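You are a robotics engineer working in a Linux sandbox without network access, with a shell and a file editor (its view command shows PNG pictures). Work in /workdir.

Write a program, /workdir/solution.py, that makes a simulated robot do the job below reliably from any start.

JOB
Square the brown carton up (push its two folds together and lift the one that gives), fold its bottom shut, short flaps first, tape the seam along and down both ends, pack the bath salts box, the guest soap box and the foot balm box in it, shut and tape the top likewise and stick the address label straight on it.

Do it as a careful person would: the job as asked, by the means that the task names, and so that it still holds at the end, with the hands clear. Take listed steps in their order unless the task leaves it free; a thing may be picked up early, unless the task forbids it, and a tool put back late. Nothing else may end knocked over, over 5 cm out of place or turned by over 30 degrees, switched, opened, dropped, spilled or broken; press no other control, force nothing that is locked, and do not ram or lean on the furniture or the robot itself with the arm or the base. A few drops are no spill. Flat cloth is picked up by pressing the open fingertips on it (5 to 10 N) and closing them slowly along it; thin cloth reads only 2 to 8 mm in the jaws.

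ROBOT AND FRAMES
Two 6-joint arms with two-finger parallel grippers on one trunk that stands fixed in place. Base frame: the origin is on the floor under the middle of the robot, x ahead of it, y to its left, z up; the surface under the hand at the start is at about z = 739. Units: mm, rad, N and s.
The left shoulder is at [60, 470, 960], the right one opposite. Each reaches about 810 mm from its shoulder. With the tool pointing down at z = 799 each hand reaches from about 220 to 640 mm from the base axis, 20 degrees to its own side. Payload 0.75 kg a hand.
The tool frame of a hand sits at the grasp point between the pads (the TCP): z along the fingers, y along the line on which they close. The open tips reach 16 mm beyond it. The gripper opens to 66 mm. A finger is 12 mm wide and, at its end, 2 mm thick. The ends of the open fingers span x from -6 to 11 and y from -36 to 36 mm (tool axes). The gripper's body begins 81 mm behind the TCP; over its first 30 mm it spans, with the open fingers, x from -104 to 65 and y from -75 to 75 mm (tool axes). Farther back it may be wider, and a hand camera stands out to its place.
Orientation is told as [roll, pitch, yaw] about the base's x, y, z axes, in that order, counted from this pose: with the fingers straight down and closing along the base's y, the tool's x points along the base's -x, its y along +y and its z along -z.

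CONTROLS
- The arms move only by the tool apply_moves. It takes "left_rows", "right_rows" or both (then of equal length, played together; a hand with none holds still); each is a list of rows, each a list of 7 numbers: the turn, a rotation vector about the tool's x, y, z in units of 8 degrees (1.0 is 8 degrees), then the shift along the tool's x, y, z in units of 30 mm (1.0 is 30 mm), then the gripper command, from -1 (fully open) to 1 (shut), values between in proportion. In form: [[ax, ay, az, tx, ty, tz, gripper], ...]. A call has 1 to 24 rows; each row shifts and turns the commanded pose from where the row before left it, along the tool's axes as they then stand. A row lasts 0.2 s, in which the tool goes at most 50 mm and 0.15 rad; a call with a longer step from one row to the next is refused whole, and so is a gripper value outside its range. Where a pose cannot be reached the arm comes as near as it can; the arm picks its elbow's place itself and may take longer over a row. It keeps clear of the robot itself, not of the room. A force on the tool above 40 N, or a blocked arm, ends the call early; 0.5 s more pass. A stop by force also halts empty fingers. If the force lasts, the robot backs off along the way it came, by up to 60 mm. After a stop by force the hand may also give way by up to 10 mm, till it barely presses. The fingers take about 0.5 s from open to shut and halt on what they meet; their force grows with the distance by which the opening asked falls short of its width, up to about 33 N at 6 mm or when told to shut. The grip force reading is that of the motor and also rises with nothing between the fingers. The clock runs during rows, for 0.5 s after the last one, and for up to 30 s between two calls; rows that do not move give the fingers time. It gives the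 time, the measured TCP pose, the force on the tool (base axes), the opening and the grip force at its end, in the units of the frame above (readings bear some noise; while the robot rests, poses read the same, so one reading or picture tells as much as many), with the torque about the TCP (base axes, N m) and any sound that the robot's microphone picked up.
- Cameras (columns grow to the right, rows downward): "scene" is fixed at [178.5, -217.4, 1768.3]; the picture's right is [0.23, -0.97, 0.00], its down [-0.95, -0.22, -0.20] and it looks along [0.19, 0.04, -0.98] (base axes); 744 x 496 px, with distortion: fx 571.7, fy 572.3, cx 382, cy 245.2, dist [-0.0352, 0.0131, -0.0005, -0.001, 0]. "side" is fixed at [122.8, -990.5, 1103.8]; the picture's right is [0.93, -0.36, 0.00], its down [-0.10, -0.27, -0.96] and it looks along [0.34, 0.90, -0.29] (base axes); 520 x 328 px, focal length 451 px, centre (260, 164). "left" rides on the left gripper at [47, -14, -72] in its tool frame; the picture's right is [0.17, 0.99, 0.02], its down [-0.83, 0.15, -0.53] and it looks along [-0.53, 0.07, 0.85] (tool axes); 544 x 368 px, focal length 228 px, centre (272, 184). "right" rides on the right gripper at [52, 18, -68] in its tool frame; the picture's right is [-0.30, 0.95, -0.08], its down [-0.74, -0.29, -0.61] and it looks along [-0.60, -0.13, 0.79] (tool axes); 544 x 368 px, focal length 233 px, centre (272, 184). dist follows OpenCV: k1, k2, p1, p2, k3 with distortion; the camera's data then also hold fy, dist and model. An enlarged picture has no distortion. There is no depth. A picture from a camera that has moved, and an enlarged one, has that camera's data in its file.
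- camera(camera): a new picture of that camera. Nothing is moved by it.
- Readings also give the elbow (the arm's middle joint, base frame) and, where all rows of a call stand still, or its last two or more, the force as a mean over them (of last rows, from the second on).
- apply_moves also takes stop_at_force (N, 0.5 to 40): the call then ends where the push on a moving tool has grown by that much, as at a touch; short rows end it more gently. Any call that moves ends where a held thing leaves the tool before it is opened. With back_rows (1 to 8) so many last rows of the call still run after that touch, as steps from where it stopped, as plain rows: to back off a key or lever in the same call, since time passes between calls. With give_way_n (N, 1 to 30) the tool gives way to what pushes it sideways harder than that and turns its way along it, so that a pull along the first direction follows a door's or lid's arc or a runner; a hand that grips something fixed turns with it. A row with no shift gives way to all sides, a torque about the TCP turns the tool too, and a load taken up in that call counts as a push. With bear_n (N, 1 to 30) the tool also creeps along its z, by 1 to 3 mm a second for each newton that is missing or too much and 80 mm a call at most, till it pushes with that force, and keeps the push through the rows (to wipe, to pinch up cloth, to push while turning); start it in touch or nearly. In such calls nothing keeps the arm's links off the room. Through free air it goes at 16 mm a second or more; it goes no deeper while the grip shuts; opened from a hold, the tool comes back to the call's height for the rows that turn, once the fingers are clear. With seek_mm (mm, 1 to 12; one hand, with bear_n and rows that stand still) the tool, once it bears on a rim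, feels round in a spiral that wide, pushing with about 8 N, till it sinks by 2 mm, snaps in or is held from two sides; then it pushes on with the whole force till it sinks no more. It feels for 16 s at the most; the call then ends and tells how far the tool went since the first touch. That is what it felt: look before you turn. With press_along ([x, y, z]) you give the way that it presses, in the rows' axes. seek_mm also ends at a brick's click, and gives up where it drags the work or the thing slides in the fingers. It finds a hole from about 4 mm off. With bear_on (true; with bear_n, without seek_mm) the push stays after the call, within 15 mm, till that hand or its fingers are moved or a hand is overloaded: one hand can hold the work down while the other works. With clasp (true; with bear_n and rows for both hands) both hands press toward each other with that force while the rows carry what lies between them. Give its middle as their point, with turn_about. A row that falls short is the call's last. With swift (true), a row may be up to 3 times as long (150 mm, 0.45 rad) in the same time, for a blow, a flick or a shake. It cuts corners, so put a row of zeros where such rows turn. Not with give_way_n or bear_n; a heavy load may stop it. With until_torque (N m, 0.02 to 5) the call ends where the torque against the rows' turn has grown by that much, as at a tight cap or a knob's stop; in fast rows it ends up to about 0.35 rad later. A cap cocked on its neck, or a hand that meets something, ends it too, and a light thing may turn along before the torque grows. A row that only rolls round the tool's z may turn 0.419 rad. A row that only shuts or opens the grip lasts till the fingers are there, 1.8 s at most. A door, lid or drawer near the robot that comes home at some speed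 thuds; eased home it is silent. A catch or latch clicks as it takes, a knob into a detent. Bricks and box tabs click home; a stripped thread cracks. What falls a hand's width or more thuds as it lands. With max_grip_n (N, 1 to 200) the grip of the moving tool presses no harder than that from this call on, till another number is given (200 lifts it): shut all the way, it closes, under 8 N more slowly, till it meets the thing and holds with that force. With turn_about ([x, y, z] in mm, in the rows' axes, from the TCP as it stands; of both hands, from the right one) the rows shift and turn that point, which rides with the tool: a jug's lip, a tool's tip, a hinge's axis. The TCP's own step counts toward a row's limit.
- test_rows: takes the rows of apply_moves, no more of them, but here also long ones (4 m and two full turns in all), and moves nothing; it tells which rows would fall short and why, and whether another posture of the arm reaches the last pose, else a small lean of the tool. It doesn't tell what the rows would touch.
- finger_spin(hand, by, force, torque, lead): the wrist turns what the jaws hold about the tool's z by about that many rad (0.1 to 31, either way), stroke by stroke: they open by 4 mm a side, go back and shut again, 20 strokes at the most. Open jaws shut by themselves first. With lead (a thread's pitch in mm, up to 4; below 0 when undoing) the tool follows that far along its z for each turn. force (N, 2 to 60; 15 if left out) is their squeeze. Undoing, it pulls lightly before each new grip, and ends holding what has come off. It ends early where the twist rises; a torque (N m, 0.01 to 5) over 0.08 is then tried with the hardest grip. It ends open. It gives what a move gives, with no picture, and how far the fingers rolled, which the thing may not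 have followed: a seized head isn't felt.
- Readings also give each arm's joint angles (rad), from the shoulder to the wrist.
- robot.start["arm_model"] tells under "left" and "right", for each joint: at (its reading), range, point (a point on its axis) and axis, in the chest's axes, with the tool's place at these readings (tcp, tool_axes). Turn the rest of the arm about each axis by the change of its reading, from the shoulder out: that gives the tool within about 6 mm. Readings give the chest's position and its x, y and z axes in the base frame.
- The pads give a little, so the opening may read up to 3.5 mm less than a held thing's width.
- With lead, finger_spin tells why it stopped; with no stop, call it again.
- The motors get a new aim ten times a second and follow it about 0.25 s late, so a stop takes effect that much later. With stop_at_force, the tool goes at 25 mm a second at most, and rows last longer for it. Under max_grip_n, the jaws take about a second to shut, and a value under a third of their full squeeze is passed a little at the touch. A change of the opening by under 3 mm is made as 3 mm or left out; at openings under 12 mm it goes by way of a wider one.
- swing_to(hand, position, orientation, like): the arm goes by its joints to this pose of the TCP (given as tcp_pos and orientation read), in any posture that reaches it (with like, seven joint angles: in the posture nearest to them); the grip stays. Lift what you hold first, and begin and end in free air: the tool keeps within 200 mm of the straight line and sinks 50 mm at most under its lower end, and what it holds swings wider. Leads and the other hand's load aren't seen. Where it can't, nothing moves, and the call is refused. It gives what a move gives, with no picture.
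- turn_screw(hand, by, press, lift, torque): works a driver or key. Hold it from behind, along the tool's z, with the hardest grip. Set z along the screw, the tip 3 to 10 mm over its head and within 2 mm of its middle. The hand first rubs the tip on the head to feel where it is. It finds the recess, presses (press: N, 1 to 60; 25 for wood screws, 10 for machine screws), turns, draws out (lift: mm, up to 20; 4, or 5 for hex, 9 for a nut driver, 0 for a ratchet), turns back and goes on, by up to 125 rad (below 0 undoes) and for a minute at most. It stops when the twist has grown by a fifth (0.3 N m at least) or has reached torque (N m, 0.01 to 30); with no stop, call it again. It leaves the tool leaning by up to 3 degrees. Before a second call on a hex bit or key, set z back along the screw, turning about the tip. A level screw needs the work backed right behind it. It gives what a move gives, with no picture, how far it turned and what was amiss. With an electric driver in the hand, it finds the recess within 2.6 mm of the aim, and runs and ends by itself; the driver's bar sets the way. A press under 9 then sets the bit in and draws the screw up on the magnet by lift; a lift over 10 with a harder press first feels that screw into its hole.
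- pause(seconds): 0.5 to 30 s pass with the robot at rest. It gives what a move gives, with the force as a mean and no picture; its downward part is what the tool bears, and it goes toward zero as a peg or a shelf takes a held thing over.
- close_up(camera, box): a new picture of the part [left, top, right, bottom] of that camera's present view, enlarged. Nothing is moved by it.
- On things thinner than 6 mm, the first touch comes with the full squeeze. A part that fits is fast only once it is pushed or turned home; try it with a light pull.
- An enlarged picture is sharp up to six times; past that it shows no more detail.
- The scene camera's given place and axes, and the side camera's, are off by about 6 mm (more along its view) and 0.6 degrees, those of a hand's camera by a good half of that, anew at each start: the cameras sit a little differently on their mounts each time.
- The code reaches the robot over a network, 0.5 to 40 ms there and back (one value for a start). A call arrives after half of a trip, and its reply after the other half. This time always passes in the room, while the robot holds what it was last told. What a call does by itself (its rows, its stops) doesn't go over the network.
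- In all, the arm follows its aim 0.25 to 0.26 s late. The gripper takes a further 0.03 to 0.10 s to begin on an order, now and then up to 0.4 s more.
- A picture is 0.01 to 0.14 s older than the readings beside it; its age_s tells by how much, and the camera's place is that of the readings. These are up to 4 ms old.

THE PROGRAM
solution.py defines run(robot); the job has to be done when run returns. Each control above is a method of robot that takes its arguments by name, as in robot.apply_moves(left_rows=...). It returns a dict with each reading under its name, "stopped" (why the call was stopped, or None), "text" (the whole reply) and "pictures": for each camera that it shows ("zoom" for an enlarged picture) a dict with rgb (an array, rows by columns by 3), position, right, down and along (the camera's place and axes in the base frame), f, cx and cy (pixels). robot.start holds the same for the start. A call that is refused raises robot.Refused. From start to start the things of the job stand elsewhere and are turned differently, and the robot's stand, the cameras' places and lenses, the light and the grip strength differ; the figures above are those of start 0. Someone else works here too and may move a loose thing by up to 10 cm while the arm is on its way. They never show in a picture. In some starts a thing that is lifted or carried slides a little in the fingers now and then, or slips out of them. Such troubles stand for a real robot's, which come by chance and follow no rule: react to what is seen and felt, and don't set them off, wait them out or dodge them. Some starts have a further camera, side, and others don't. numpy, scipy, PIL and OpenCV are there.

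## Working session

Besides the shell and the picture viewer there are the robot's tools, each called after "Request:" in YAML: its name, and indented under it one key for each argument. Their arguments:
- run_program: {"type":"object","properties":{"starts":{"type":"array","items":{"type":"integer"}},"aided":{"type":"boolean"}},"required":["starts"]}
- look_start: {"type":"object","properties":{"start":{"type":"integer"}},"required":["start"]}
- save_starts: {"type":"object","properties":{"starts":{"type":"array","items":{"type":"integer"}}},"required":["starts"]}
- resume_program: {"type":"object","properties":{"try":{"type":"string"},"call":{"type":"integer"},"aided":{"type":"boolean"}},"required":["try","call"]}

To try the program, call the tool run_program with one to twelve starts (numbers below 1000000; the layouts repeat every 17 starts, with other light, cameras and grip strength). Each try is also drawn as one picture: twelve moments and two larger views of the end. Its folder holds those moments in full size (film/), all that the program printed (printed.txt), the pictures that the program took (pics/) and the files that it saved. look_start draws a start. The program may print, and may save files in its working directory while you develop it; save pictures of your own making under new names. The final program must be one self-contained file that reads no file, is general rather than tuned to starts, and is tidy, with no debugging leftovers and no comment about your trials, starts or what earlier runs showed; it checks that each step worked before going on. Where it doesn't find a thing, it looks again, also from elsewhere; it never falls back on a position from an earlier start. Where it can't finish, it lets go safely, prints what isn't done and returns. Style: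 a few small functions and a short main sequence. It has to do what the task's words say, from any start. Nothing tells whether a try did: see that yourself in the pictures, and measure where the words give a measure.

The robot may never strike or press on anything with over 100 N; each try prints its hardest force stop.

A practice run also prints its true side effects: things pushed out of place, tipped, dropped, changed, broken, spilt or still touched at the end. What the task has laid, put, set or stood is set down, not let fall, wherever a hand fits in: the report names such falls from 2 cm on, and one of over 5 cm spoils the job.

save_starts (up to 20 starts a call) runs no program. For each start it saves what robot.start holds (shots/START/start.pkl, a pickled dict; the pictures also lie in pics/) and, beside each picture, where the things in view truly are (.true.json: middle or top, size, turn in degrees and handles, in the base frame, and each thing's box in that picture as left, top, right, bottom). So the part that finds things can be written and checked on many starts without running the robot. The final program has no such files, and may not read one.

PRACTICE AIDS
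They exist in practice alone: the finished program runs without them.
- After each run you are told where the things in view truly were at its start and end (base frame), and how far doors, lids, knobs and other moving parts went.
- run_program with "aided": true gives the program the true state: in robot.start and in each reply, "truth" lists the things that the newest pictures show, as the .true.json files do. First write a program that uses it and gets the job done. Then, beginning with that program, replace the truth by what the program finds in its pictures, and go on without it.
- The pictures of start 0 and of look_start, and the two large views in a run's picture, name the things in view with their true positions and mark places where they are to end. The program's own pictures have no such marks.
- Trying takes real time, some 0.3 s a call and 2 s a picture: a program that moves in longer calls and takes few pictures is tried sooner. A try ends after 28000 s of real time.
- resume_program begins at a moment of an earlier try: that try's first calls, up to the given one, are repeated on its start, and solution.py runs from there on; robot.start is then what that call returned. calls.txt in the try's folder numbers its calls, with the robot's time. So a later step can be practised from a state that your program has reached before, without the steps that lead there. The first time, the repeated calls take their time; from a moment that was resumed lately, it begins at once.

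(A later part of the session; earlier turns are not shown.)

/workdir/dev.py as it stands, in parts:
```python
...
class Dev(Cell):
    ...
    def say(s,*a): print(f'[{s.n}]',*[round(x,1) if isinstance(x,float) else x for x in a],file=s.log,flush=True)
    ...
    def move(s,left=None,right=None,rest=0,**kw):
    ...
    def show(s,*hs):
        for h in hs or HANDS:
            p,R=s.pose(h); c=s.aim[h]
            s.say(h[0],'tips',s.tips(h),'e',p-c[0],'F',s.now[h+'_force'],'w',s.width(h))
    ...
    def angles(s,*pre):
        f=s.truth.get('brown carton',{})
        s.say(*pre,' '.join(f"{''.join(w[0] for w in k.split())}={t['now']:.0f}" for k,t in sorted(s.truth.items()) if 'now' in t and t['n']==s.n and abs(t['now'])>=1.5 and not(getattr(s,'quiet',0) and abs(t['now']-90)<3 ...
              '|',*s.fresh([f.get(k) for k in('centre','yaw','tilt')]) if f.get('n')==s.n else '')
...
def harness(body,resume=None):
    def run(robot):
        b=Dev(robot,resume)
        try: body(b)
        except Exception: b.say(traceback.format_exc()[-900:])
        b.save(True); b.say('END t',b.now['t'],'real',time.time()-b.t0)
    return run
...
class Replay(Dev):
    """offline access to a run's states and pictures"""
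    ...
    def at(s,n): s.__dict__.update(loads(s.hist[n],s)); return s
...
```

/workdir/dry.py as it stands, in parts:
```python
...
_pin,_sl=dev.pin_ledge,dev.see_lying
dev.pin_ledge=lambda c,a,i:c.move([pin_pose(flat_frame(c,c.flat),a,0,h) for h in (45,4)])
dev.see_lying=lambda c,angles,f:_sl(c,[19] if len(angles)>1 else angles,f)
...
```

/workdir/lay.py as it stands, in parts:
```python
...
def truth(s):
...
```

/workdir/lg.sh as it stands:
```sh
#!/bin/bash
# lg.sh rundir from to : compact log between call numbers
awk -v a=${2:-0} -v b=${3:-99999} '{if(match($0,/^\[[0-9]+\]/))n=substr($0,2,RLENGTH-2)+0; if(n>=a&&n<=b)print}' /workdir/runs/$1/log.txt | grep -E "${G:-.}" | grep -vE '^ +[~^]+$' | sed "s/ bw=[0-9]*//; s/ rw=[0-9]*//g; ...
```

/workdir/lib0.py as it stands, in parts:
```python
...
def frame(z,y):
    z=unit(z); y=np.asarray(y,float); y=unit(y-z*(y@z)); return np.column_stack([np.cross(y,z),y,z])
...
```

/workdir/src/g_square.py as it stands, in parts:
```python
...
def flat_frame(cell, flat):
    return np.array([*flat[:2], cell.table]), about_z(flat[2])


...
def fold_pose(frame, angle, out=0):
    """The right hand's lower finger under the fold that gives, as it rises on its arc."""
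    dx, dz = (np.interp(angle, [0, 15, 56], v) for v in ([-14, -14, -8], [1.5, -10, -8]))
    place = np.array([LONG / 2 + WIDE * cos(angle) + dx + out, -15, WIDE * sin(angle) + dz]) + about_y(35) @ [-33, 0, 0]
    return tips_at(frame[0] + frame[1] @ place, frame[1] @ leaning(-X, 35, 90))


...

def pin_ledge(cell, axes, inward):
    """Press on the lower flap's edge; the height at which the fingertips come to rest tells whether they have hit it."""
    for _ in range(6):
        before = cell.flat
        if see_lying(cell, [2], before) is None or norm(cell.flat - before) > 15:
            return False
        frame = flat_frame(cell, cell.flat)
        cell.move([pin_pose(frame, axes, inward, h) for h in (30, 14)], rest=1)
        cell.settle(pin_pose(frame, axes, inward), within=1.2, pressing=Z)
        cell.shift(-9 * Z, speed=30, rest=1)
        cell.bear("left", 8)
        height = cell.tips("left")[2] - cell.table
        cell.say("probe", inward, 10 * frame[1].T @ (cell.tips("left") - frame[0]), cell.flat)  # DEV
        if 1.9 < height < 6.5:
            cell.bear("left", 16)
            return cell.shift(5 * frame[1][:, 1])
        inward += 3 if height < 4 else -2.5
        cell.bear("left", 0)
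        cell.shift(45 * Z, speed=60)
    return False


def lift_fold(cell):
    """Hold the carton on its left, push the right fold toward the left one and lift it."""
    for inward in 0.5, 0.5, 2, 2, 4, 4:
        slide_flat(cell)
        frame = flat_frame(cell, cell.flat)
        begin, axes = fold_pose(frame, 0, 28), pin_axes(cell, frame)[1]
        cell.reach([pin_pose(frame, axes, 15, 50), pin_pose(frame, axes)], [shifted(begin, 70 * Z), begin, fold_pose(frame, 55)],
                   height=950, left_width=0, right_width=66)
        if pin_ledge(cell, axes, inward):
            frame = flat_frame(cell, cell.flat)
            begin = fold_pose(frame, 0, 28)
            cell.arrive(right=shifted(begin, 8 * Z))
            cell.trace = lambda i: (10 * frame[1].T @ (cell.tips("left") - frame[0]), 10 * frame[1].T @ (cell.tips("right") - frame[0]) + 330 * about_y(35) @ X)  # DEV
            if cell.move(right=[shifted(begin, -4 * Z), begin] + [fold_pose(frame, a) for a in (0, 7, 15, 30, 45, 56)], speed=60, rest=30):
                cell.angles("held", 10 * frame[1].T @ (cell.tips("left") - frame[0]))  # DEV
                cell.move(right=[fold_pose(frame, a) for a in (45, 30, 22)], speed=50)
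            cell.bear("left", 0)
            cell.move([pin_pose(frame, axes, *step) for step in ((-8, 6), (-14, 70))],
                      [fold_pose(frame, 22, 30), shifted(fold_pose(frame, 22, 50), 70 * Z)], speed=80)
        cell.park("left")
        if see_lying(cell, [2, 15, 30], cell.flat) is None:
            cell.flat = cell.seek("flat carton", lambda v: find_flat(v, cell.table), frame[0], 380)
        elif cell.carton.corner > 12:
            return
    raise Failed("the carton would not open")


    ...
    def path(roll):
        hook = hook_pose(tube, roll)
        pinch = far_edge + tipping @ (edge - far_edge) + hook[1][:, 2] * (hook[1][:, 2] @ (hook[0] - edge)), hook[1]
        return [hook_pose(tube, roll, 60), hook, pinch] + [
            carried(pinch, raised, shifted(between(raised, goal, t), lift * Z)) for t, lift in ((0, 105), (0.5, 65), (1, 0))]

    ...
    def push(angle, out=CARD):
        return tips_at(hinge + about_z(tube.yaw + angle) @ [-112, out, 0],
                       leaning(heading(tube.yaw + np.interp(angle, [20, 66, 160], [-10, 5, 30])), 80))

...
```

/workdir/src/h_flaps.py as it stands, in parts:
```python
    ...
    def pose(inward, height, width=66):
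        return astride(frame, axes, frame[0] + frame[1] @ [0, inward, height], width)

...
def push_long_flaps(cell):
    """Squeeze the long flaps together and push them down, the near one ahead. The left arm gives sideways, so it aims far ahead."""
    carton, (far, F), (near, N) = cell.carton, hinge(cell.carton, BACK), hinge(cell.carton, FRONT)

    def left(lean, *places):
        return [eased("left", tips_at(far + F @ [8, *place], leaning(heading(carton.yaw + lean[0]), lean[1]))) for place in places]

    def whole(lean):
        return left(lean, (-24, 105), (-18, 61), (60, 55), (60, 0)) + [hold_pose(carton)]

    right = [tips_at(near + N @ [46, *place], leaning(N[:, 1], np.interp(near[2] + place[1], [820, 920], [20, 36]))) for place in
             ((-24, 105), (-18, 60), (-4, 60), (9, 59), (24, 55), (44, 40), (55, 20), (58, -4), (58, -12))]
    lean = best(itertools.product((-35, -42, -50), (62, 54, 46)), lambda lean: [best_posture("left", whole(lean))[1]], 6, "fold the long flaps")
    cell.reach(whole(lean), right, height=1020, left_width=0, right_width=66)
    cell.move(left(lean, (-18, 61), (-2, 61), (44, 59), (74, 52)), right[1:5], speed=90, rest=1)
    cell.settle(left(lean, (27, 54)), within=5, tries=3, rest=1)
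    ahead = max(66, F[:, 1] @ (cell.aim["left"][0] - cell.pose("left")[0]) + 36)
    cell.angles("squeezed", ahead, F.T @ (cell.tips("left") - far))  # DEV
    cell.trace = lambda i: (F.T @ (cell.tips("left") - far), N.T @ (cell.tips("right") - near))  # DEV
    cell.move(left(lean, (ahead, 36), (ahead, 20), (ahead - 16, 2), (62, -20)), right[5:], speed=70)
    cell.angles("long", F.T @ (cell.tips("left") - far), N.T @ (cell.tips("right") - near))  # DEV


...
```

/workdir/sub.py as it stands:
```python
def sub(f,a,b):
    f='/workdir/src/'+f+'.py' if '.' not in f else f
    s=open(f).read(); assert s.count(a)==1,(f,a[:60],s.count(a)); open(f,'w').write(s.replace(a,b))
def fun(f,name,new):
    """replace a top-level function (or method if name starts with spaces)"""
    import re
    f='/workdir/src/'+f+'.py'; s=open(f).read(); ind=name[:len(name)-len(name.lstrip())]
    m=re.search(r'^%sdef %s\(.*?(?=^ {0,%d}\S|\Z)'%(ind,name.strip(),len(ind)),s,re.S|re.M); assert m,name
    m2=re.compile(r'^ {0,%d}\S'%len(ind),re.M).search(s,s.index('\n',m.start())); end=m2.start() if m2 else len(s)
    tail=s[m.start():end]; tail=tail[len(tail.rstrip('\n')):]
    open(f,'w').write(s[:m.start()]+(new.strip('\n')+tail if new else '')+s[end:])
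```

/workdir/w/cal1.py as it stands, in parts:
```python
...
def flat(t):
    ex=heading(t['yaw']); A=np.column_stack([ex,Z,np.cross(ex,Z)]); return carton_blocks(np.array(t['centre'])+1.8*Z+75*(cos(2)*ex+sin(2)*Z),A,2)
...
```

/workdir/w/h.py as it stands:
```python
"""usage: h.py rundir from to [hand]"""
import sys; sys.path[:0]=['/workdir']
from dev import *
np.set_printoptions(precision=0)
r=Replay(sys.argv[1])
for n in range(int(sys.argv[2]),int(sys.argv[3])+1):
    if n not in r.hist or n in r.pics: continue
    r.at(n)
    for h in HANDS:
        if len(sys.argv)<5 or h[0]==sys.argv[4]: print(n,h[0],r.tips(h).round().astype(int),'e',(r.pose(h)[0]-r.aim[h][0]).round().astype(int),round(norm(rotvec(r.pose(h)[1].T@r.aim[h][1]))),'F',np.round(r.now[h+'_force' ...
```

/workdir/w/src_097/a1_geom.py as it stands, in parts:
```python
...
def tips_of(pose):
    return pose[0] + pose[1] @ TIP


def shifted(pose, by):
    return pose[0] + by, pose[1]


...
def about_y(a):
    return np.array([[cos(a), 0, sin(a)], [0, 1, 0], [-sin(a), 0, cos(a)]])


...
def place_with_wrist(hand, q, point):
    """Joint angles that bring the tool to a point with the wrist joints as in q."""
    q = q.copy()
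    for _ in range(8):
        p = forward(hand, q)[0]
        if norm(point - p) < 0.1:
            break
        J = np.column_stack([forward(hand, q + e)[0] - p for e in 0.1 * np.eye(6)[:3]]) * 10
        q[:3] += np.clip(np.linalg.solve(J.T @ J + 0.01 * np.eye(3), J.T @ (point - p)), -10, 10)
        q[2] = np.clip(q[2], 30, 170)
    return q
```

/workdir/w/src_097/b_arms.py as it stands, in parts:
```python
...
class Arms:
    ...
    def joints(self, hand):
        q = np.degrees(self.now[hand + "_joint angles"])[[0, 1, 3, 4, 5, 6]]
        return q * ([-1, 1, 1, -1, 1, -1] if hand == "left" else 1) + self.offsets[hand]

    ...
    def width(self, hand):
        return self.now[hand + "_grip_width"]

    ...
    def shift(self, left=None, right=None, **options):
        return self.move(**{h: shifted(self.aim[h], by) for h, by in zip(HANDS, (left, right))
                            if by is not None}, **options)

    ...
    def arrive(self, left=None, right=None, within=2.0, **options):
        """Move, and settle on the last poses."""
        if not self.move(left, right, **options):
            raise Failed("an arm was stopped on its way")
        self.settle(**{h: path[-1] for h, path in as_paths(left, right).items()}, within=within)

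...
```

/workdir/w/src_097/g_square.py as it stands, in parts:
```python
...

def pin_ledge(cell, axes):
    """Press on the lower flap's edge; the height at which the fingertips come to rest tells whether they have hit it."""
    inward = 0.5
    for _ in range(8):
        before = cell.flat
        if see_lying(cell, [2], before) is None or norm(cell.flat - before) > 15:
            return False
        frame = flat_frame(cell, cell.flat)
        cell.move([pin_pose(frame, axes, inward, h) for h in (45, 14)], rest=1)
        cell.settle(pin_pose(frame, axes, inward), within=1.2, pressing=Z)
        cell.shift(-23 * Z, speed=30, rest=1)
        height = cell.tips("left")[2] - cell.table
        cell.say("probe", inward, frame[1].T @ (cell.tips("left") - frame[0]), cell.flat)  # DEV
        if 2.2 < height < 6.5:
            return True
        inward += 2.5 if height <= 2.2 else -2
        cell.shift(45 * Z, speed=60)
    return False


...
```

```bash
cd /workdir && cat src/c3_find.py
```

```text
# ---------------------------------------------------------------- finding the things

def patches(view, mask, height, smooth=3):
    """The patches of a mask as rectangles on a level plane, the largest first: middle, length, width, yaw, fill."""
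    mask = cv2.morphologyEx(mask.astype(np.uint8), cv2.MORPH_OPEN, np.ones((smooth, smooth)))
    found = []
    for contour in cv2.findContours(mask, cv2.RETR_EXTERNAL, cv2.CHAIN_APPROX_SIMPLE)[0]:
        ground = view.points(contour[:, 0], height)[:, :2].astype(np.float32)
        middle, (a, b), yaw = cv2.minAreaRect(ground)
        if a * b > 150 and 150 < middle[0] < 1000 and abs(middle[1]) < 900:
            found.append((np.r_[middle, height], max(a, b), min(a, b), yaw + 90 * (b > a), cv2.contourArea(ground) / (a * b)))
    return sorted(found, key=lambda p: -p[1] * p[2] * p[4])


def flat_mask(view):
    return view.mask(BROWN[:4] + (0.33,))


def find_flat(view, table):
    """x, y and yaw of the flat carton's lower long wall."""
    for middle, length, width, yaw, fill in patches(view, flat_mask(view), table + 8, 5):
        if abs(length - 370) < 30 and abs(width - 252) < 30 and fill > 0.6:
            def slot(a):
                return sample(view.bright, view.pixels(middle + np.mgrid[-42:-29, -110:111:44, :1].T[0, [0, 5]] @ about_z(a).T)).min(1).sum()
            yaw = wrap(min(yaw, yaw + 180, key=slot))
            x, seen = fit(lambda x: [(view, view.pose, lying(*x[:2], table, x[2]).blocks(), flat_mask(view))],
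                          np.r_[(middle - 75 * heading(yaw))[:2], yaw], [20, 20, 5], (12, 6))
            return x


BOXES = {"guest soap": ((66, 26, 0.25, 1, 0.25), (80, 52, 30)),
         "bath salts": ((268, 35, 0.22, 1, 0.1), (110, 52, 40)),
         "foot balm": ((181, 22, 0.32, 1, 0.2), (75, 40, 36))}
RED, AMBER, WHITE, GREEN = (0, 17, 0.5, 1, 0.12), (35, 16, 0.6, 1, 0.12), (0, 180, 0, 0.2, 0), (150, 35, 0.09, 0.36, 0.2)


def filled(view, mask, gap_mm):
    """A mask with the gaps up to some width and the holes in it closed."""
    size = int(gap_mm * view.f / (view.pose[0][2] - TABLE)) | 1
    return ndimage.binary_fill_holes(cv2.morphologyEx(mask.astype(np.uint8), cv2.MORPH_CLOSE,
                                                      cv2.getStructuringElement(cv2.MORPH_ELLIPSE, (size, size))))


def pale(view):
    """Where the picture shows white paper."""
    blue = view.rgb[..., 2]
    small = cv2.resize(blue, None, fx=1 / 8, fy=1 / 8, interpolation=cv2.INTER_AREA)
    size = min(int(25 * view.f / (view.pose[0][2] - TABLE)), 41)
    return (view.vivid < 0.3) & (blue > 1.18 * cv2.resize(ndimage.percentile_filter(small, 55, size), blue.shape[::-1]))


def find_box(view, name, floor):
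    """A box as a block whose x runs along its top: by the white field in its colour or, on another face, by that alone."""
    colour, size = BOXES[name]
    rated = []
    for middle, length, width, yaw, fill in patches(view, filled(view, pale(view), 6), floor + size[2], 5):
        if 0.74 < length / size[0] < 1.16 and 0.6 < width / size[1] < 1.2 and fill > 0.75:
            near = view.pixels(middle + np.mgrid[-1:1:41j, -1:1:41j, :1].T[0] * [length / 2 + 12, width / 2 + 12, 0] @ about_z(yaw).T)
            votes = {other: sample(view.mask(BOXES[other][0]), near).mean() for other in BOXES}
            rated.append((2 * votes[name] - sum(votes.values()), middle, yaw, size))
    for middle, length, width, yaw, fill in patches(view, filled(view, view.mask(colour) & (view.vivid > 0.4), 6), floor + 30, 5):
        for sides in np.array(size)[[[0, 1, 2], [0, 2, 1]]]:
            slant = np.abs(about_z(yaw).T @ unit(view.pose[0] - middle)) * sides[2]
            off = norm([length, width] - sides[:2] - slant[:2])
            rated.append((0.03 - off / 700 - (fill < 0.75), middle, yaw, sides))
    vote, middle, yaw, sides = max(rated, key=lambda r: r[0], default=(0,) * 4)
    return (np.r_[middle[:2], floor + sides[2] / 2], about_z(yaw), np.array(sides) / 2) if vote > 0.01 else None


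def hull(shape, pixels):
    return cv2.fillConvexPoly(np.zeros(shape, np.uint8), cv2.convexHull(pixels.astype(np.int32)), 1)


def refind_box(view, name, box, floor):
    """A box that stands about where it stood, with its true size; a part of its outline will do."""
    near = hull(view.hue.shape, view.pixels(corners([(*box[:2], box[2] + [16, 16, 2])])))
    coloured = cv2.morphologyEx(near * view.mask(BOXES[name][0]), cv2.MORPH_OPEN, np.ones((3, 3)))
    if not coloured.any():
        return None
    glare = near * (view.rgb[..., 0] > 0.95 * view.rgb[..., 1]) * (view.bright > 0.9 * np.median(view.bright[coloured > 0]))
    masks = [hull(near.shape, cv2.findNonZero(m)) for m in (coloured, near * ndimage.binary_propagation(coloured, mask=glare))]

    def model(x):
        return np.r_[x[:2], floor + x[3] * box[2][2] + x[4]], about_z(x[2]), x[3] * box[2]

    x, seen = max((fit(lambda x: [(view, view.pose, [model(x)], mask)], [*box[0][:2], bearing(box[1][:, 0]), scale, 0],
                       [8, 8, 8, 0.05, 3], (16, 7, 3), step=3) for mask in masks for scale in (0.95, 1.05)), key=lambda r: r[1][0])
    refind_box.dbg = x, seen, model(x), masks[1]  # DEV
    return model([*x[:4], 0]) if seen[0] > 0.55 else None


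def disc(pose, middle, radius, low, high, count):
    return [block(pose[0] + pose[1] @ middle, pose[1] @ about_z(180 * i / count),
                  *(np.array([radius, radius * np.tan(np.pi / 2 / count), 0]) * s + z * Z for s, z in ((-1, low), (1, high))))
            for i in range(count)]


ROLL, ROLLER = np.array([38, 9, 0]), np.array([142, -51, 0])


def gun_blocks(pose):
    return ([block(*pose, [-153, -29, -14], [-26, -6, 14]), block(*pose, [80, -63, -29], [154, -5, 29])]
            + disc(pose, ROLL, 53, -29, 29, 4))


def refind_gun(view, gun):
    """The tape gun that lies about where it lay, by its red handle and hub."""
    def pose(x):
        return np.r_[x[:2], gun[0][2]], about_z(x[2])

    mask = view.mask(RED)
    x, seen = fit(lambda x: [(view, view.pose, gun_blocks(pose(x))[:1] + disc(pose(x), ROLL, 37, 23, 25, 9), mask)],
                  [*gun[0][:2], bearing(gun[1][:, 0])], [20, 20, 10], (12, 5), step=4)
    refind_gun.dbg = x, seen  # DEV
    return pose(x) if seen[0] > 0.45 else None


def find_gun(view, table):
    """The pose of the tape gun as it lies on its side: x runs from the handle to the roller."""
    mask = view.mask(RED)
    hubs = [p for p in patches(view, mask, table + 53) if abs(p[1] - 74) < 14 and abs(p[2] - 74) < 20]
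    handles = [p for p in patches(view, mask, table + 29) if 70 < p[1] < 160 and 18 < p[2] < 55]
    for hub, handle in itertools.product(hubs, handles):
        R = about_z(handle[3] + 180 * (heading(handle[3]) @ (hub[0] - handle[0]) < 0))
        if gun := refind_gun(view, (hub[0] - R @ ROLL - 24 * Z, R)):
            return gun


def label_block(pose):
    return block(*pose, [-57, -38, -0.2], [57, 38, 0.2])


def find_label(view, height):
    """The pose of the address label at a height: x runs along it, away from the robot."""
    mask = filled(view, pale(view), 5)
    for middle, length, width, yaw, fill in patches(view, mask, height, 5):
        if abs(length - 114) < 14 and abs(width - 76) < 12 and fill > 0.8:
            x, seen = fit(lambda x: [(view, view.pose, [label_block((np.r_[x[:2], height], about_z(x[2])))], mask)],
                          [*middle[:2], yaw], [10, 10, 5], (6, 3), step=3)
            return np.r_[x[:2], height], about_z(wrap(x[2], 180))


def find_leaflet(view, table):
    """The standing leaflet as blocks: its foot is the nearest long line with table before it and white behind."""
    green, white, rated = view.mask(GREEN), view.mask(WHITE[:4] + (0.5,)) & ~view.mask(GREEN), []
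    for yaw in range(-36, 37, 3):
        grid = np.mgrid[480:900:4, -900:500:10, table:table + 1].T[0] @ about_z(yaw).T
        before, behind = (sample(m, view.pixels(grid + d * heading(yaw))) for m, d in ((green, -8), (white, 8)))
        score = ndimage.uniform_filter1d(before * behind, 42, axis=0, mode="constant") - np.arange(grid.shape[1]) / 400
        rated.append((score.max(), grid.reshape(-1, 3)[score.argmax()], about_z(yaw)))
    score, *foot = max(rated, key=lambda r: r[0])
    return [block(*foot, [d, -215, 0], [193 - d, 215, 2.76 * (d + 32)]) for d in (0, 32, 64) if score > 0.2]


def find_table(view, table):
    """The table's front and left edges, each as its inward direction and its distance: lines with green behind them only."""
    green = view.mask(GREEN)
    bare = ~green & (view.bright > 0.03) & (view.vivid < 0.36)

    def edge(yaw, grid):
        before, behind, beyond = (sample(mask, view.pixels((grid.T[0] + [d, 0, table]) @ about_z(yaw).T))
                                  for mask, d in ((bare, -6), (green, 6), (green, -20)))
        score = (before * behind - beyond).mean(0)
        return score.max(), yaw, grid[0, score.argmax(), 0, 0]

    front = max(edge(yaw, np.mgrid[120:420:3, -560:400:8, :1]) for yaw in range(-24, 25))
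    return [(heading(yaw), distance) for _, yaw, distance in (front, edge(front[1] - 90, np.mgrid[-700:-200:3, 250:750:8, :1]))]
```

```bash
cd /workdir && export OMP_NUM_THREADS=1 && cat > w/s1.py <<'E'
import sys; sys.path[:0]=['/workdir']
from dev import *
import re
for d in sorted(glob.glob('/workdir/runs/%s*'%sys.argv[1])):
    L=open(d+'/log.txt').read(); end=int((re.findall(r'\[(\d+)\] lifted',L)+['999'])[0])
    r=Replay(d); pr=[int(n) for n in re.findall(r'\[(\d+)\] probe',L)]
    for n in sorted(r.hist):
        if n>end or n<50: continue
        r.at(n)
        if not(r.push['left'][2]<-15): continue
        fr=flat_frame(r,r.flat); low=lambda p:fr[1].T@(tips_of(p)-fr[0])+33*about_y(35)@X
        stop=re.search(r'\[%d\] STOP.*at (\d+) N'%n,L); held=re.search(r'\[%d\] held.*lw=(\d+)'%n,L)
        if stop or held:
            a=low(r.pose('right')); r.at(n-1); T=r.truth['brown carton']['centre']
            print(d[-2:],n,'STOP '+stop[1] if stop else 'held '+held[1],'before',low(r.pose('right')),'aim',low(r.aim['right']),'after',a if stop else '','table err %.1f'%(r.table-T[2]+1.8),'flat err',(fr[1].T@(fr[0]-T))[:2],'yaw %.0f'%r.flat[2],r.joints('right').round().astype(int))
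    print(d[-2:],'probes',len(pr),'shoves',L.count('] shove '))
E
python3 w/s1.py 103 | sed 's/  */ /g'; grep -A0 "^113\|^ *113" runs/103_start21/calls.txt | cut -c1-300
```

```text
17 101 held 2 before [192.3 -15.3 113.8] aim [273.4 -12.8 10.2] after table err -35.9 flat err [35.7 -1. ] yaw -82 [ 4 25 96 38 67 -21]
17 142 held 2 before [186.3 -15.9 114.3] aim [276.3 -11.2 10.7] after table err 2.1 flat err [27.8 -5.9] yaw -83 [ -1 24 97 37 69 -25]
17 164 held 55 before [193.7 -15.1 113.3] aim [274. -15. 9.5] after table err 2.1 flat err [ 0.6 -4.4] yaw -84 [ 1 23 99 38 66 -22]
17 probes 3 shoves 2
18 probes 0 shoves 0
19 133 held 53 before [190. -17. 111.9] aim [274. -15. 9.5] after table err 0.3 flat err [ 6. -5.4] yaw -120 [ 9 1 135 54 33 -4]
19 probes 2 shoves 3
20 92 held 55 before [192. -16.4 114.8] aim [273.3 -13.8 9.4] after table err -3.7 flat err [ 2.3 -4.5] yaw -78 [ 7 26 95 38 68 -22]
20 probes 1 shoves 1
21 276 held 53 before [191.4 -16.1 112.1] aim [273.1 -12.5 9.2] after table err -0.7 flat err [3. 4.4] yaw -109 [ 9 12 118 47 43 -5]
21 probes 14 shoves 2
23 119 held 2 before [188.3 -16.8 114.5] aim [273.6 -16.7 8.4] after table err 2.4 flat err [4.3 0.2] yaw -101 [ 14 10 119 46 46 -7]
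23 172 held 54 before [190.2 -16. 112.7] aim [273.7 -12.7 11.6] after table err 1.4 flat err [-6.5 1.9] yaw -102 [ 14 11 118 46 45 -5]
23 probes 7 shoves 0
24 110 held 54 before [191.1 -15.2 113.1] aim [274. -15. 9.5] after table err 0.5 flat err [1.2 2.1] yaw -90 [ 7 17 112 44 55 -20]
24 probes 1 shoves 1
26 116 held 13 before [187.2 -15.3 114.6] aim [274. -15. 9.5] after table err -24.3 flat err [41.3 -3.9] yaw -115 [ 17 9 121 48 35 6]
26 166 held 55 before [189.7 -14.3 111.6] aim [275.6 -14.7 8.2] after table err 1.7 flat err [-3.9 1.7] yaw -115 [ 21 14 113 43 34 14]
26 probes 5 shoves 0
113 194.4 s apply_moves
```

```bash
cd /workdir && cat > solution.py <<'E'
import sys; sys.path.insert(0,'/workdir')
from dev import *
def body(b):
    fr=flat_frame(b,b.flat); low=lambda p:fr[1].T@(tips_of(p)-fr[0])+33*about_y(35)@X
    begin=fold_pose(fr,0,28)
    for p in [shifted(begin,h*Z) for h in (4,0,-4,0)]+[fold_pose(fr,0,o) for o in (22,16,10,5,0)]+[fold_pose(fr,a) for a in (3,7,15)]:
        ok=b.move(right=p,speed=60)
        b.angles(10*low(p),10*low(b.pose('right')),fr[1].T@b.now['right_force'],b.width('right'))
        if not ok: break
run=harness(body,('103_start21',112))
E
```

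```text
(no output)
```

Request:
resume_program:
  try: "103_start21"
  call: 112
  aided: true

```text
start 21: the program ran to its end; ended at 200 s after 9 calls; force stops 1, the hardest at 42 N; side effects: gift carton front bottom is still touched; picture: runs/104_start21/film.png
truly, at the start (base frame, mm): bath salts box middle [356.0, 174.0, 763.0], turned -98.0 degrees; brown carton inside top [448.0, -141.0, 820.0], turned -125.0 degrees; guest soap box middle [463.0, 300.0, 758.0], turned 178.0 degrees; foot balm box middle [367.0, 39.0, 761.0], turned -101.0 degrees; address label middle [503.0, 50.0, 817.0], turned -100.0 degrees; brown carton back bottom flap middle [325.0, -238.0, 752.0], turned to 0.0 degrees (shut 90.0, open 0.0); brown carton right bottom flap middle [308.0, -269.0, 746.0], turned to -0.0 degrees (shut 90.0, open 0.0); brown carton front bottom flap middle [412.0, -115.0, 743.0], turned to 0.0 degrees (shut 90.0, open 0.0); brown carton left bottom flap middle [435.0, -89.0, 750.0], turned to 0.0 degrees (shut 90.0, open 0.0); label feeder middle [529.0, 46.0, 779.0], turned -100.0 degrees; brown carton back wall middle [398.0, -289.0, 752.0], turned to 178.0 degrees (shut 90.0, open 0.0); brown carton left wall middle [505.0, -138.0, 750.0], turned to 2.0 degrees (shut 90.0, open 0.0); brown carton back top flap middle [470.0, -340.0, 752.0], turned to 0.0 degrees (shut 90.0, open 0.0); brown carton front top flap middle [557.0, -218.0, 743.0], turned to 0.0 degrees (shut 90.0, open 0.0); brown carton left top flap middle [574.0, -187.0, 750.0], turned to 0.0 degrees (shut 90.0, open 0.0)
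truly, at the end (base frame, mm): bath salts box middle [356.0, 174.0, 763.0], turned -98.0 degrees; brown carton inside top [449.0, -143.0, 820.0], turned -117.0 degrees; guest soap box middle [463.0, 300.0, 758.0], turned 178.0 degrees; foot balm box middle [456.0, 205.0, 761.0], turned -90.0 degrees; address label middle [503.0, 50.0, 817.0], turned -100.0 degrees; brown carton left bottom flap middle [429.0, -93.0, 749.0], turned to 0.4 degrees (shut 90.0, open 0.0); brown carton front bottom flap middle [409.0, -123.0, 743.0], turned to -0.0 degrees (shut 90.0, open 0.0); brown carton right wall middle [403.0, -328.0, 746.0], turned to 2.0 degrees (shut 90.0, open 0.0); brown carton back wall middle [419.0, -297.0, 752.0], turned to 178.0 degrees (shut 90.0, open 0.0); brown carton right bottom flap middle [328.0, -289.0, 746.0], turned to -0.0 degrees (shut 90.0, open 0.0); brown carton right top flap middle [479.0, -367.0, 746.0], turned to -0.0 degrees (shut 90.0, open 0.0); brown carton back bottom flap middle [340.0, -256.0, 752.0], turned to 0.3 degrees (shut 90.0, open 0.0); brown carton left wall middle [504.0, -133.0, 750.0], turned to 2.0 degrees (shut 90.0, open 0.0); brown carton back top flap middle [498.0, -338.0, 752.0], turned to 0.0 degrees (shut 90.0, open 0.0); label feeder middle [529.0, 46.0, 779.0], turned -100.0 degrees; brown carton left top flap middle [580.0, -172.0, 750.0], turned to 0.0 degrees (shut 90.0, open 0.0)
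truly, parts that move: brown carton back bottom flap turns from 90 (shut) to 0 (open) degrees: 0 at the start, 0 to 0.3 on the way, 0.3 at the end; brown carton right bottom flap turns from 90 (shut) to 0 (open) degrees: -0 at the start, -0 to -0 on the way, -0 at the end; brown carton front bottom flap turns from 90 (shut) to 0 (open) degrees: 0 at the start, -0.1 to 0 on the way, -0 at the end; brown carton left bottom flap turns from 90 (shut) to 0 (open) degrees: 0 at the start, 0 to 0.5 on the way, 0.4 at the end; brown carton back wall turns from 90 (shut) to 0 (open) degrees: 178 at the start, 178 to 178 on the way, 178 at the end; brown carton left wall turns from 90 (shut) to 0 (open) degrees: 2 at the start, 2 to 2 on the way, 2 at the end; brown carton back top flap turns from 90 (shut) to 0 (open) degrees: 0 at the start, 0 to 0 on the way, 0 at the end; brown carton front top flap turns from 90 (shut) to 0 (open) degrees: 0 at the start, 0 to 0 on the way, 0 at the end
```

```bash
cd /workdir && W=220 ./lg.sh 104_start21
```

```text
[113] [2740 -150 55] [2762 -157 42] [-0 -0 1] 65 lw=2
[114] [2740 -150 15] [2766 -158 9] [3 -3 9] 65 lw=2
[115] [2740 -150 -25] [2768 -148 4] [12 -9 29] 64 lw=2
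[116] [2740 -150 15] [2767 -155 7] [0 -0 -0] 65 lw=2
[117] [2680 -150 15] [2762 -143 8] [11 -6 17] 65 lw=2
[118] [2620 -150 15] [2755 -131 7] [19 -11 27] 65 lw=2
[119] [2560 -150 15] [2710 -109 5] [17 -9 21] 65 lw=2
[120] [2510 -150 15] [2671 -90 8] [22 -10 30] 65 lw=2
[121] STOP ['stopped in row 1 (right hand): the force on the tool passed its limit at 42 N (the readings are from after the stop); the commanded pose is now the measured one']
[121] [2460 -150 15] [2650 -79 13] [0 -0 1] 65 lw=2
[121] END t 199 real 7
```

```bash
cd /workdir && for s in 17 19 20 23 24 26; do grep -h probe runs/103_start$s/log.txt | awk -F'[][]' '{split($3,b," "); split($4,a," "); printf "%s:(%.0f %.1f %.1f) ",b[2],a[1]/10+32,a[2]/10+125,a[3]/10}'; echo; done; grep -h -A1 "] shove " runs/103_start{17,19,20,24}/log.txt | grep -v '^--' | sed 's/\.[0-9]\?//g; s/  */ /g; s/lw=.*//; s/bw=.*//' | paste - -; python3 w/h.py 103_start20 440 444 r
```

```text
0.5:(1 -1.0 2.8) 0.5:(1 1.0 6.1) 2:(1 3.6 5.7) 
0.5:(2 3.3 9.2) -2.0:(1 -1.5 3.2) 
0.5:(2 0.5 6.2) 
0.5:(-0 1.3 4.6) 0.5:(3 3.0 9.7) -2.0:(0 -2.0 4.3) 2:(2 2.8 9.8) -0.5:(2 -3.9 1.6) 2.5:(3 5.3 10.5) 0.0:(2 0.4 4.9) 
0.5:(0 0.0 3.9) 
0.5:(1 2.3 11.1) -2.0:(2 1.5 10.4) -4.5:(-0 -3.1 5.1) 0.5:(2 3.3 10.2) -2.0:(1 -0.6 4.9) 
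[80] shove [ -93 -146 4 ] [ 0 80 0]	[81] shoved [ 460 -140 -90] [ 443 -199 -69] [ 443 -209 -70] 
[84] shove [204 -97 4] [-80 -0 0]	[85] shoved [ 460 -140 -90] [ 442 -152 -84] [ 468 -149 -82] 
[84] shove [ -41 -146 4 ] [ 0 80 0]	[85] shoved [ 490 -160 -105] [ 458 -201 -124] [ 450 -208 -122] 
[102] shove [204 32 4 ] [-46 -0 0 ]	[103] shoved [ 490 -180 -120] [ 470 -168 -118] [ 464 -174 -120] 
[106] shove [ 10 -146 4] [-0 25 0]	[107] shoved [ 490 -180 -120] [ 485 -186 -119] [ 484 -185 -119] 
[72] shove [204 -97 4] [-33 0 0 ]	[73] shoved [ 460 -130 -80] [ 441 -126 -74] [ 452 -132 -77] 
[92] shove [204 -32 4 ] [-66 -0 0 ]	[93] shoved [ 460 -130 -90] [ 436 -131 -88] [ 447 -133 -89] 
440 r [ 380 -233  891] e [-3 -2 -5] 1 F [-9 -6  0] q [ 36  -1 129   2  21  -4] w 66.0
441 r [ 380 -233  891] e [-3 -2 -5] 1 F [-7 -6  0] q [ 36  -1 129   2  21  -4] w 66.0
442 r [ 413 -207  846] e [0 0 0] 0 F [-2 -1  6] q [ 37  13 117   1  27  -3] w 66.0
443 r [ 413 -207  846] e [0 0 0] 0 F [-1 -1  5] q [ 37  13 117   1  27  -2] w 66.0
```

```bash
cd /workdir && export OMP_NUM_THREADS=1 && python3 - <<'E'
from sub import *
# --- fold
sub('g_square','def pin_ledge(cell, axes, inward):','def pin_ledge(cell, axes):')
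sub('g_square','''whether they have hit it."""
''','''whether they have hit it."""
    inward = -1.2
''')
sub('g_square','for inward in 0.5, 0.5, 2, 2, 4, 4:','for _ in range(8):')
sub('g_square','pin_ledge(cell, axes, inward)','pin_ledge(cell, axes)')
sub('g_square','''            begin = fold_pose(frame, 0, 28)
            cell.arrive(right=shifted(begin, 8 * Z))
''','''            slip_under(cell, frame)
''')
sub('g_square','[shifted(begin, -4 * Z), begin] + [fold_pose(frame, a) for a in (0, 7, 15, 30, 45, 56)]','[fold_pose(frame, a) for a in (7, 15, 30, 45, 56)]')
sub('g_square','def lift_fold(cell):','''def slip_under(cell, frame):
    """Feel for the table with the right hand's lower fingertip, and slide it under the fold just clear of the table."""
    begin = fold_pose(frame, 0, 28)
    cell.arrive(right=shifted(begin, 8 * Z), within=1)
    for _ in range(14):
        cell.shift(right=-1.2 * Z)
        if cell.now["right_force"][2] > 10:
            break
    floor = lead = (cell.pose("right")[0] - begin[0])[2]
    for out in 28, 22, 16, 10, 5, 0:
        for _ in range(4):
            cell.move(right=shifted(fold_pose(frame, 0, out), (lead + 1.8) * Z), speed=40)
            miss = floor + 1.8 - (cell.pose("right")[0] - begin[0])[2]
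            cell.say("under", out, 10 * floor, 10 * miss, 10 * (lead - floor), frame[1].T @ cell.now["right_force"])  # DEV
            if abs(miss) < 0.8 or out < 12:
                break
            lead += 0.8 * miss


def lift_fold(cell):''')
sub('/workdir/dry.py','dev.pin_ledge=lambda c,a,i:','dev.slip_under=lambda c,f:c.move(right=[fold_pose(f,0,o) for o in (28,0)])\ndev.pin_ledge=lambda c,a:')
E
cat > solution.py <<'E'
import sys; sys.path.insert(0,'/workdir')
from dev import *
def body(b):
    b.tracing=1; push_long_flaps(b); b.show(); b.say(b.joints('left'), b.pose('left')[1][:,2]@b.carton.axes)
run=harness(body,('103_start24',429))
E
```

```text
(no output)
```

Request:
resume_program:
  try: "103_start24"
  call: 429
  aided: true

```text
start 24: the program ran to its end; ended at 927 s after 9 calls; force stops 1, the hardest at 40 N; side effects: gift carton back top is still touched; gift carton front top is still touched; picture: runs/105_start24/film.png
truly, at the start (base frame, mm): brown carton middle [434.0, -194.0, 733.0], turned -83.0 degrees; bath salts box middle [392.0, 104.0, 750.0], turned -117.0 degrees; brown carton inside top [390.0, -200.0, 810.0], turned -83.0 degrees; guest soap box middle [255.0, 130.0, 745.0], turned 160.0 degrees; foot balm box middle [461.0, 235.0, 748.0], turned 50.0 degrees; address label middle [550.0, 89.0, 806.0], turned -101.0 degrees; brown carton left bottom flap middle [346.0, -170.0, 739.0], turned to 0.0 degrees (shut 90.0, open 0.0); brown carton front bottom flap middle [346.0, -205.0, 733.0], turned to 0.0 degrees (shut 90.0, open 0.0); brown carton left wall middle [430.0, -160.0, 739.0], turned to 2.0 degrees (shut 90.0, open 0.0); label feeder middle [575.0, 85.0, 769.0], turned -101.0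 degrees; brown carton back bottom flap middle [364.0, -354.0, 742.0], turned to 0.0 degrees (shut 90.0, open 0.0); brown carton left top flap middle [514.0, -149.0, 739.0], turned to 0.0 degrees (shut 90.0, open 0.0); brown carton back wall middle [453.0, -343.0, 742.0], turned to 178.0 degrees (shut 90.0, open 0.0); brown carton front top flap middle [522.0, -184.0, 733.0], turned to 0.0 degrees (shut 90.0, open 0.0); brown carton right bottom flap middle [372.0, -388.0, 735.0], turned to -0.0 degrees (shut 90.0, open 0.0); brown carton back top flap middle [541.0, -332.0, 742.0], turned to 0.0 degrees (shut 90.0, open 0.0)
truly, at the end (base frame, mm): brown carton middle [447.0, -108.0, 783.0], turned -49.0 degrees; bath salts box middle [386.0, -142.0, 756.0], turned -138.0 degrees; brown carton inside top [390.0, -158.0, 739.0], turned -49.0 degrees; guest soap box middle [443.0, -179.0, 752.0], turned 42.0 degrees; foot balm box middle [406.0, -141.0, 791.0], turned 42.0 degrees; address label middle [550.0, 89.0, 806.0], turned -101.0 degrees; brown carton front top flap middle [430.0, -123.0, 865.0], turned to 37.2 degrees (shut 90.0, open 0.0); brown carton right top flap middle [439.0, -216.0, 829.0], turned to 91.7 degrees (shut 90.0, open 0.0); brown carton back top flap middle [363.0, -187.0, 834.0], turned to 90.4 degrees (shut 90.0, open 0.0); brown carton right wall middle [465.0, -244.0, 783.0], turned to 88.6 degrees (shut 90.0, open 0.0); brown carton back wall middle [335.0, -212.0, 783.0], turned to 91.4 degrees (shut 90.0, open 0.0); brown carton left top flap middle [343.0, -104.0, 830.0], turned to 90.9 degrees (shut 90.0, open 0.0); brown carton right bottom flap middle [439.0, -216.0, 737.0], turned to 89.7 degrees (shut 90.0, open 0.0);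 brown carton back bottom flap middle [363.0, -187.0, 733.0], turned to 90.0 degrees (shut 90.0, open 0.0); brown carton front bottom flap middle [419.0, -133.0, 733.0], turned to 90.0 degrees (shut 90.0, open 0.0); brown carton left wall middle [317.0, -76.0, 783.0], turned to 88.6 degrees (shut 90.0, open 0.0)
truly, parts that move: brown carton left bottom flap turns from 90 (shut) to 0 (open) degrees: 0 at the start, -0.5 to 150.9 on the way, 89.7 at the end; brown carton front bottom flap turns from 90 (shut) to 0 (open) degrees: 0 at the start, -0.1 to 90.4 on the way, 90 at the end; brown carton left wall turns from 90 (shut) to 0 (open) degrees: 2 at the start, 2 to 135 on the way, 88.6 at the end; brown carton back bottom flap turns from 90 (shut) to 0 (open) degrees: 0 at the start, -4.4 to 90.4 on the way, 90 at the end; brown carton left top flap turns from 90 (shut) to 0 (open) degrees: 0 at the start, -0.7 to 151 on the way, 90.9 at the end; brown carton back wall turns from 90 (shut) to 0 (open) degrees: 178 at the start, 45 to 178 on the way, 91.4 at the end; brown carton front top flap turns from 90 (shut) to 0 (open) degrees: 0 at the start, -5 to 60.8 on the way, 37.2 at the end; brown carton right bottom flap turns from 90 (shut) to 0 (open) degrees: -0 at the start, -0 to 150 on the way, 89.7 at the end
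```

```bash
cd /workdir && W=220 ./lg.sh 105_start24; G='long|squeezed' ./lg.sh 103_start20;  G='long|squeezed' ./lg.sh 103_start24; G='long|squeezed' ./lg.sh 103_start26
```

```text
[434] squeezed 66 [9 35 55] btf=25 ftf=33 | [447 -108 783 -49 90]
[435] [3 41 43] [45 36 35] btf=50 ftf=45
[436] [3 40 29] [44 49 17] btf=75 ftf=59
[437] [0 23 17] [45 56 5] ftf=61
[438] STOP ['stopped in row 2 (right hand): the force on the tool passed its limit at 40 N (the readings are from after the stop); the commanded pose is now the measured one']
[438] [-7 9 16] [45 57 5] ftf=38
[438] long [-7 9 16] [45 57 5] ftf=38
[438] l tips [453 -122 850] e [0 0 0] F [3 -1 0] w 0
[438] r tips [411 -209 840] e [0 0 0] F [-4 -1 5] w 66
[438] [-47 53 64 -89 29 106] [0 -0 -0]
[438] END t 926 real 17
[186] squeezed 66 [10 34 54] bbf=32 fbf=28 | [346 -233 867 -38 90]
[187] long [2 45 6] [44 65 5] btf=8 ftf=-6 | [357 -224 866 -40 90]
[441] squeezed 67 [8 34 56] btf=27 ftf=34 | [451 -104 793 -49 90]
[442] long [-4 43 8] [44 61 5] | [454 -102 793 -50 90]
[195] squeezed 66 [10 35 54] bbf=32 fbf=26 lbf=86 | [350 -231 858 -41 90]
[196] long [-0 44 6] [46 63 5] btf=5 ftf=-4 | [358 -225 857 -42 90]
[434] squeezed 69 [9 32 55] btf=27 ftf=29 | [445 -108 783 -48 90]
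[435] long [-2 0 -6] [47 60 4] ftf=31
 along = stick(cell -1 44 61 range(30 48 4))
[258] squeezed 66 [10 33 53] bbf=30 fbf=27 | [336 -234 867 -40 90]
[259] long [0 48 5] [46 63 3] btf=4 ftf=-3 | [344 -228 867 -43 90]
[507] squeezed 66 [9 34 55] btf=28 ftf=28 | [435 -107 792 -49 90]
[508] long [-4 5 3] [45 61 2] ftf=26
[574] squeezed 66 [7 27 55]
[575] long [-0 47 6] [46 61 2] | [443 -107 792 -47 90]
 along = stick(cell -1 44 61 range(30 48 4))
```

```bash
cd /workdir && export OMP_NUM_THREADS=1 && python3 - <<'E'
from sub import *
sub('h_flaps','ahead = max(66, F[:, 1] @ (cell.aim["left"][0] - cell.pose("left")[0]) + 36)','ahead = max(71, F[:, 1] @ (cell.aim["left"][0] - cell.pose("left")[0]) + 42)')
sub('h_flaps','(ahead, 36), (ahead, 20), (ahead - 16, 2), (62, -20))','(ahead, 36), (ahead, 18), (ahead - 3, -4), (62, -20))')
sub('h_flaps','(55, 20), (58, -4), (58, -12))]','(55, 18), (58, -3), (58, -5 if carton.flaps[4] else -12))]')
E
```

```text
(no output)
```

Request:
resume_program:
  try: "103_start24"
  call: 429
  aided: true

```text
start 24: the program ran to its end; ended at 927 s after 9 calls; force stops 0; side effects: gift carton is still touched; gift carton back top is still touched; gift carton front top is still touched; picture: runs/106_start24/film.png
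truly, at the start (base frame, mm): brown carton middle [434.0, -194.0, 733.0], turned -83.0 degrees; bath salts box middle [392.0, 104.0, 750.0], turned -117.0 degrees; brown carton inside top [390.0, -200.0, 810.0], turned -83.0 degrees; guest soap box middle [255.0, 130.0, 745.0], turned 160.0 degrees; foot balm box middle [461.0, 235.0, 748.0], turned 50.0 degrees; address label middle [550.0, 89.0, 806.0], turned -101.0 degrees; brown carton left bottom flap middle [346.0, -170.0, 739.0], turned to 0.0 degrees (shut 90.0, open 0.0); brown carton front bottom flap middle [346.0, -205.0, 733.0], turned to 0.0 degrees (shut 90.0, open 0.0); brown carton left wall middle [430.0, -160.0, 739.0], turned to 2.0 degrees (shut 90.0, open 0.0); label feeder middle [575.0, 85.0, 769.0], turned -101.0 degrees; brown carton back bottom flap middle [364.0, -354.0, 742.0], turned to 0.0 degrees (shut 90.0, open 0.0); brown carton left top flap middle [514.0, -149.0, 739.0], turned to 0.0 degrees (shut 90.0, open 0.0); brown carton back wall middle [453.0, -343.0, 742.0], turned to 178.0 degrees (shut 90.0, open 0.0); brown carton front top flap middle [522.0, -184.0, 733.0], turned to 0.0 degrees (shut 90.0, open 0.0); brown carton right bottom flap middle [372.0, -388.0, 735.0], turned to -0.0 degrees (shut 90.0, open 0.0); brown carton back top flap middle [541.0, -332.0, 742.0], turned to 0.0 degrees (shut 90.0, open 0.0)
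truly, at the end (base frame, mm): brown carton middle [449.0, -105.0, 783.0], turned -48.0 degrees; bath salts box middle [388.0, -141.0, 756.0], turned -137.0 degrees; brown carton inside top [392.0, -157.0, 739.0], turned -48.0 degrees; guest soap box middle [446.0, -176.0, 752.0], turned 42.0 degrees; foot balm box middle [408.0, -139.0, 791.0], turned 42.0 degrees; address label middle [550.0, 89.0, 806.0], turned -101.0 degrees; brown carton front top flap middle [421.0, -131.0, 837.0], turned to 85.6 degrees (shut 90.0, open 0.0); brown carton right top flap middle [442.0, -213.0, 830.0], turned to 90.2 degrees (shut 90.0, open 0.0); brown carton back top flap middle [366.0, -185.0, 834.0], turned to 90.4 degrees (shut 90.0, open 0.0); brown carton left top flap middle [345.0, -103.0, 830.0], turned to 90.6 degrees (shut 90.0, open 0.0); brown carton back wall middle [337.0, -211.0, 783.0], turned to 91.4 degrees (shut 90.0, open 0.0); brown carton right wall middle [468.0, -241.0, 783.0], turned to 88.6 degrees (shut 90.0, open 0.0); brown carton front bottom flap middle [421.0, -131.0, 733.0], turned to 90.0 degrees (shut 90.0, open 0.0); brown carton left wall middle [318.0, -75.0, 783.0], turned to 88.6 degrees (shut 90.0, open 0.0); brown carton back bottom flap middle [366.0, -185.0, 733.0], turned to 90.0 degrees (shut 90.0, open 0.0); brown carton left bottom flap middle [345.0, -103.0, 737.0], turned to 89.7 degrees (shut 90.0, open 0.0)
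truly, parts that move: brown carton left bottom flap turns from 90 (shut) to 0 (open) degrees: 0 at the start, 0 to 89.7 on the way, 89.7 at the end; brown carton front bottom flap turns from 90 (shut) to 0 (open) degrees: 0 at the start, 0 to 90 on the way, 90 at the end; brown carton left wall turns from 90 (shut) to 0 (open) degrees: 2 at the start, 2 to 88.6 on the way, 88.6 at the end; brown carton back bottom flap turns from 90 (shut) to 0 (open) degrees: 0 at the start, 0 to 90 on the way, 90 at the end; brown carton left top flap turns from 90 (shut) to 0 (open) degrees: 0 at the start, 0 to 90.6 on the way, 90.6 at the end; brown carton back wall turns from 90 (shut) to 0 (open) degrees: 178 at the start, 91.4 to 178 on the way, 91.4 at the end; brown carton front top flap turns from 90 (shut) to 0 (open) degrees: 0 at the start, 0 to 87 on the way, 85.6 at the end; brown carton right bottom flap turns from 90 (shut) to 0 (open) degrees: -0 at the start, -0 to -0 on the way, -0 at the end
```

```bash
cd /workdir && W=220 ./lg.sh 106_start24
```

```text
[434] squeezed 71 [9 35 54] btf=26 ftf=33 | [447 -107 783 -48 90]
[435] [3 41 43] [45 37 35] btf=50 ftf=46
[436] [3 48 26] [45 50 15] btf=78 ftf=66
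[437] [3 59 9] [45 57 4] | [449 -105 783 -48 90]
[438] [-0 56 10] [46 57 4] ftf=86
[438] long [-0 56 10] [46 57 4] ftf=86
[438] l tips [411 -145 845] e [9 -2 30] F [-6 10 20] w 0
[438] r tips [412 -210 839] e [-0 -0 9] F [-13 -8 21] w 66
[438] [-51 54 64 -88 30 103] [0 -0 -0]
[438] END t 926 real 17
```

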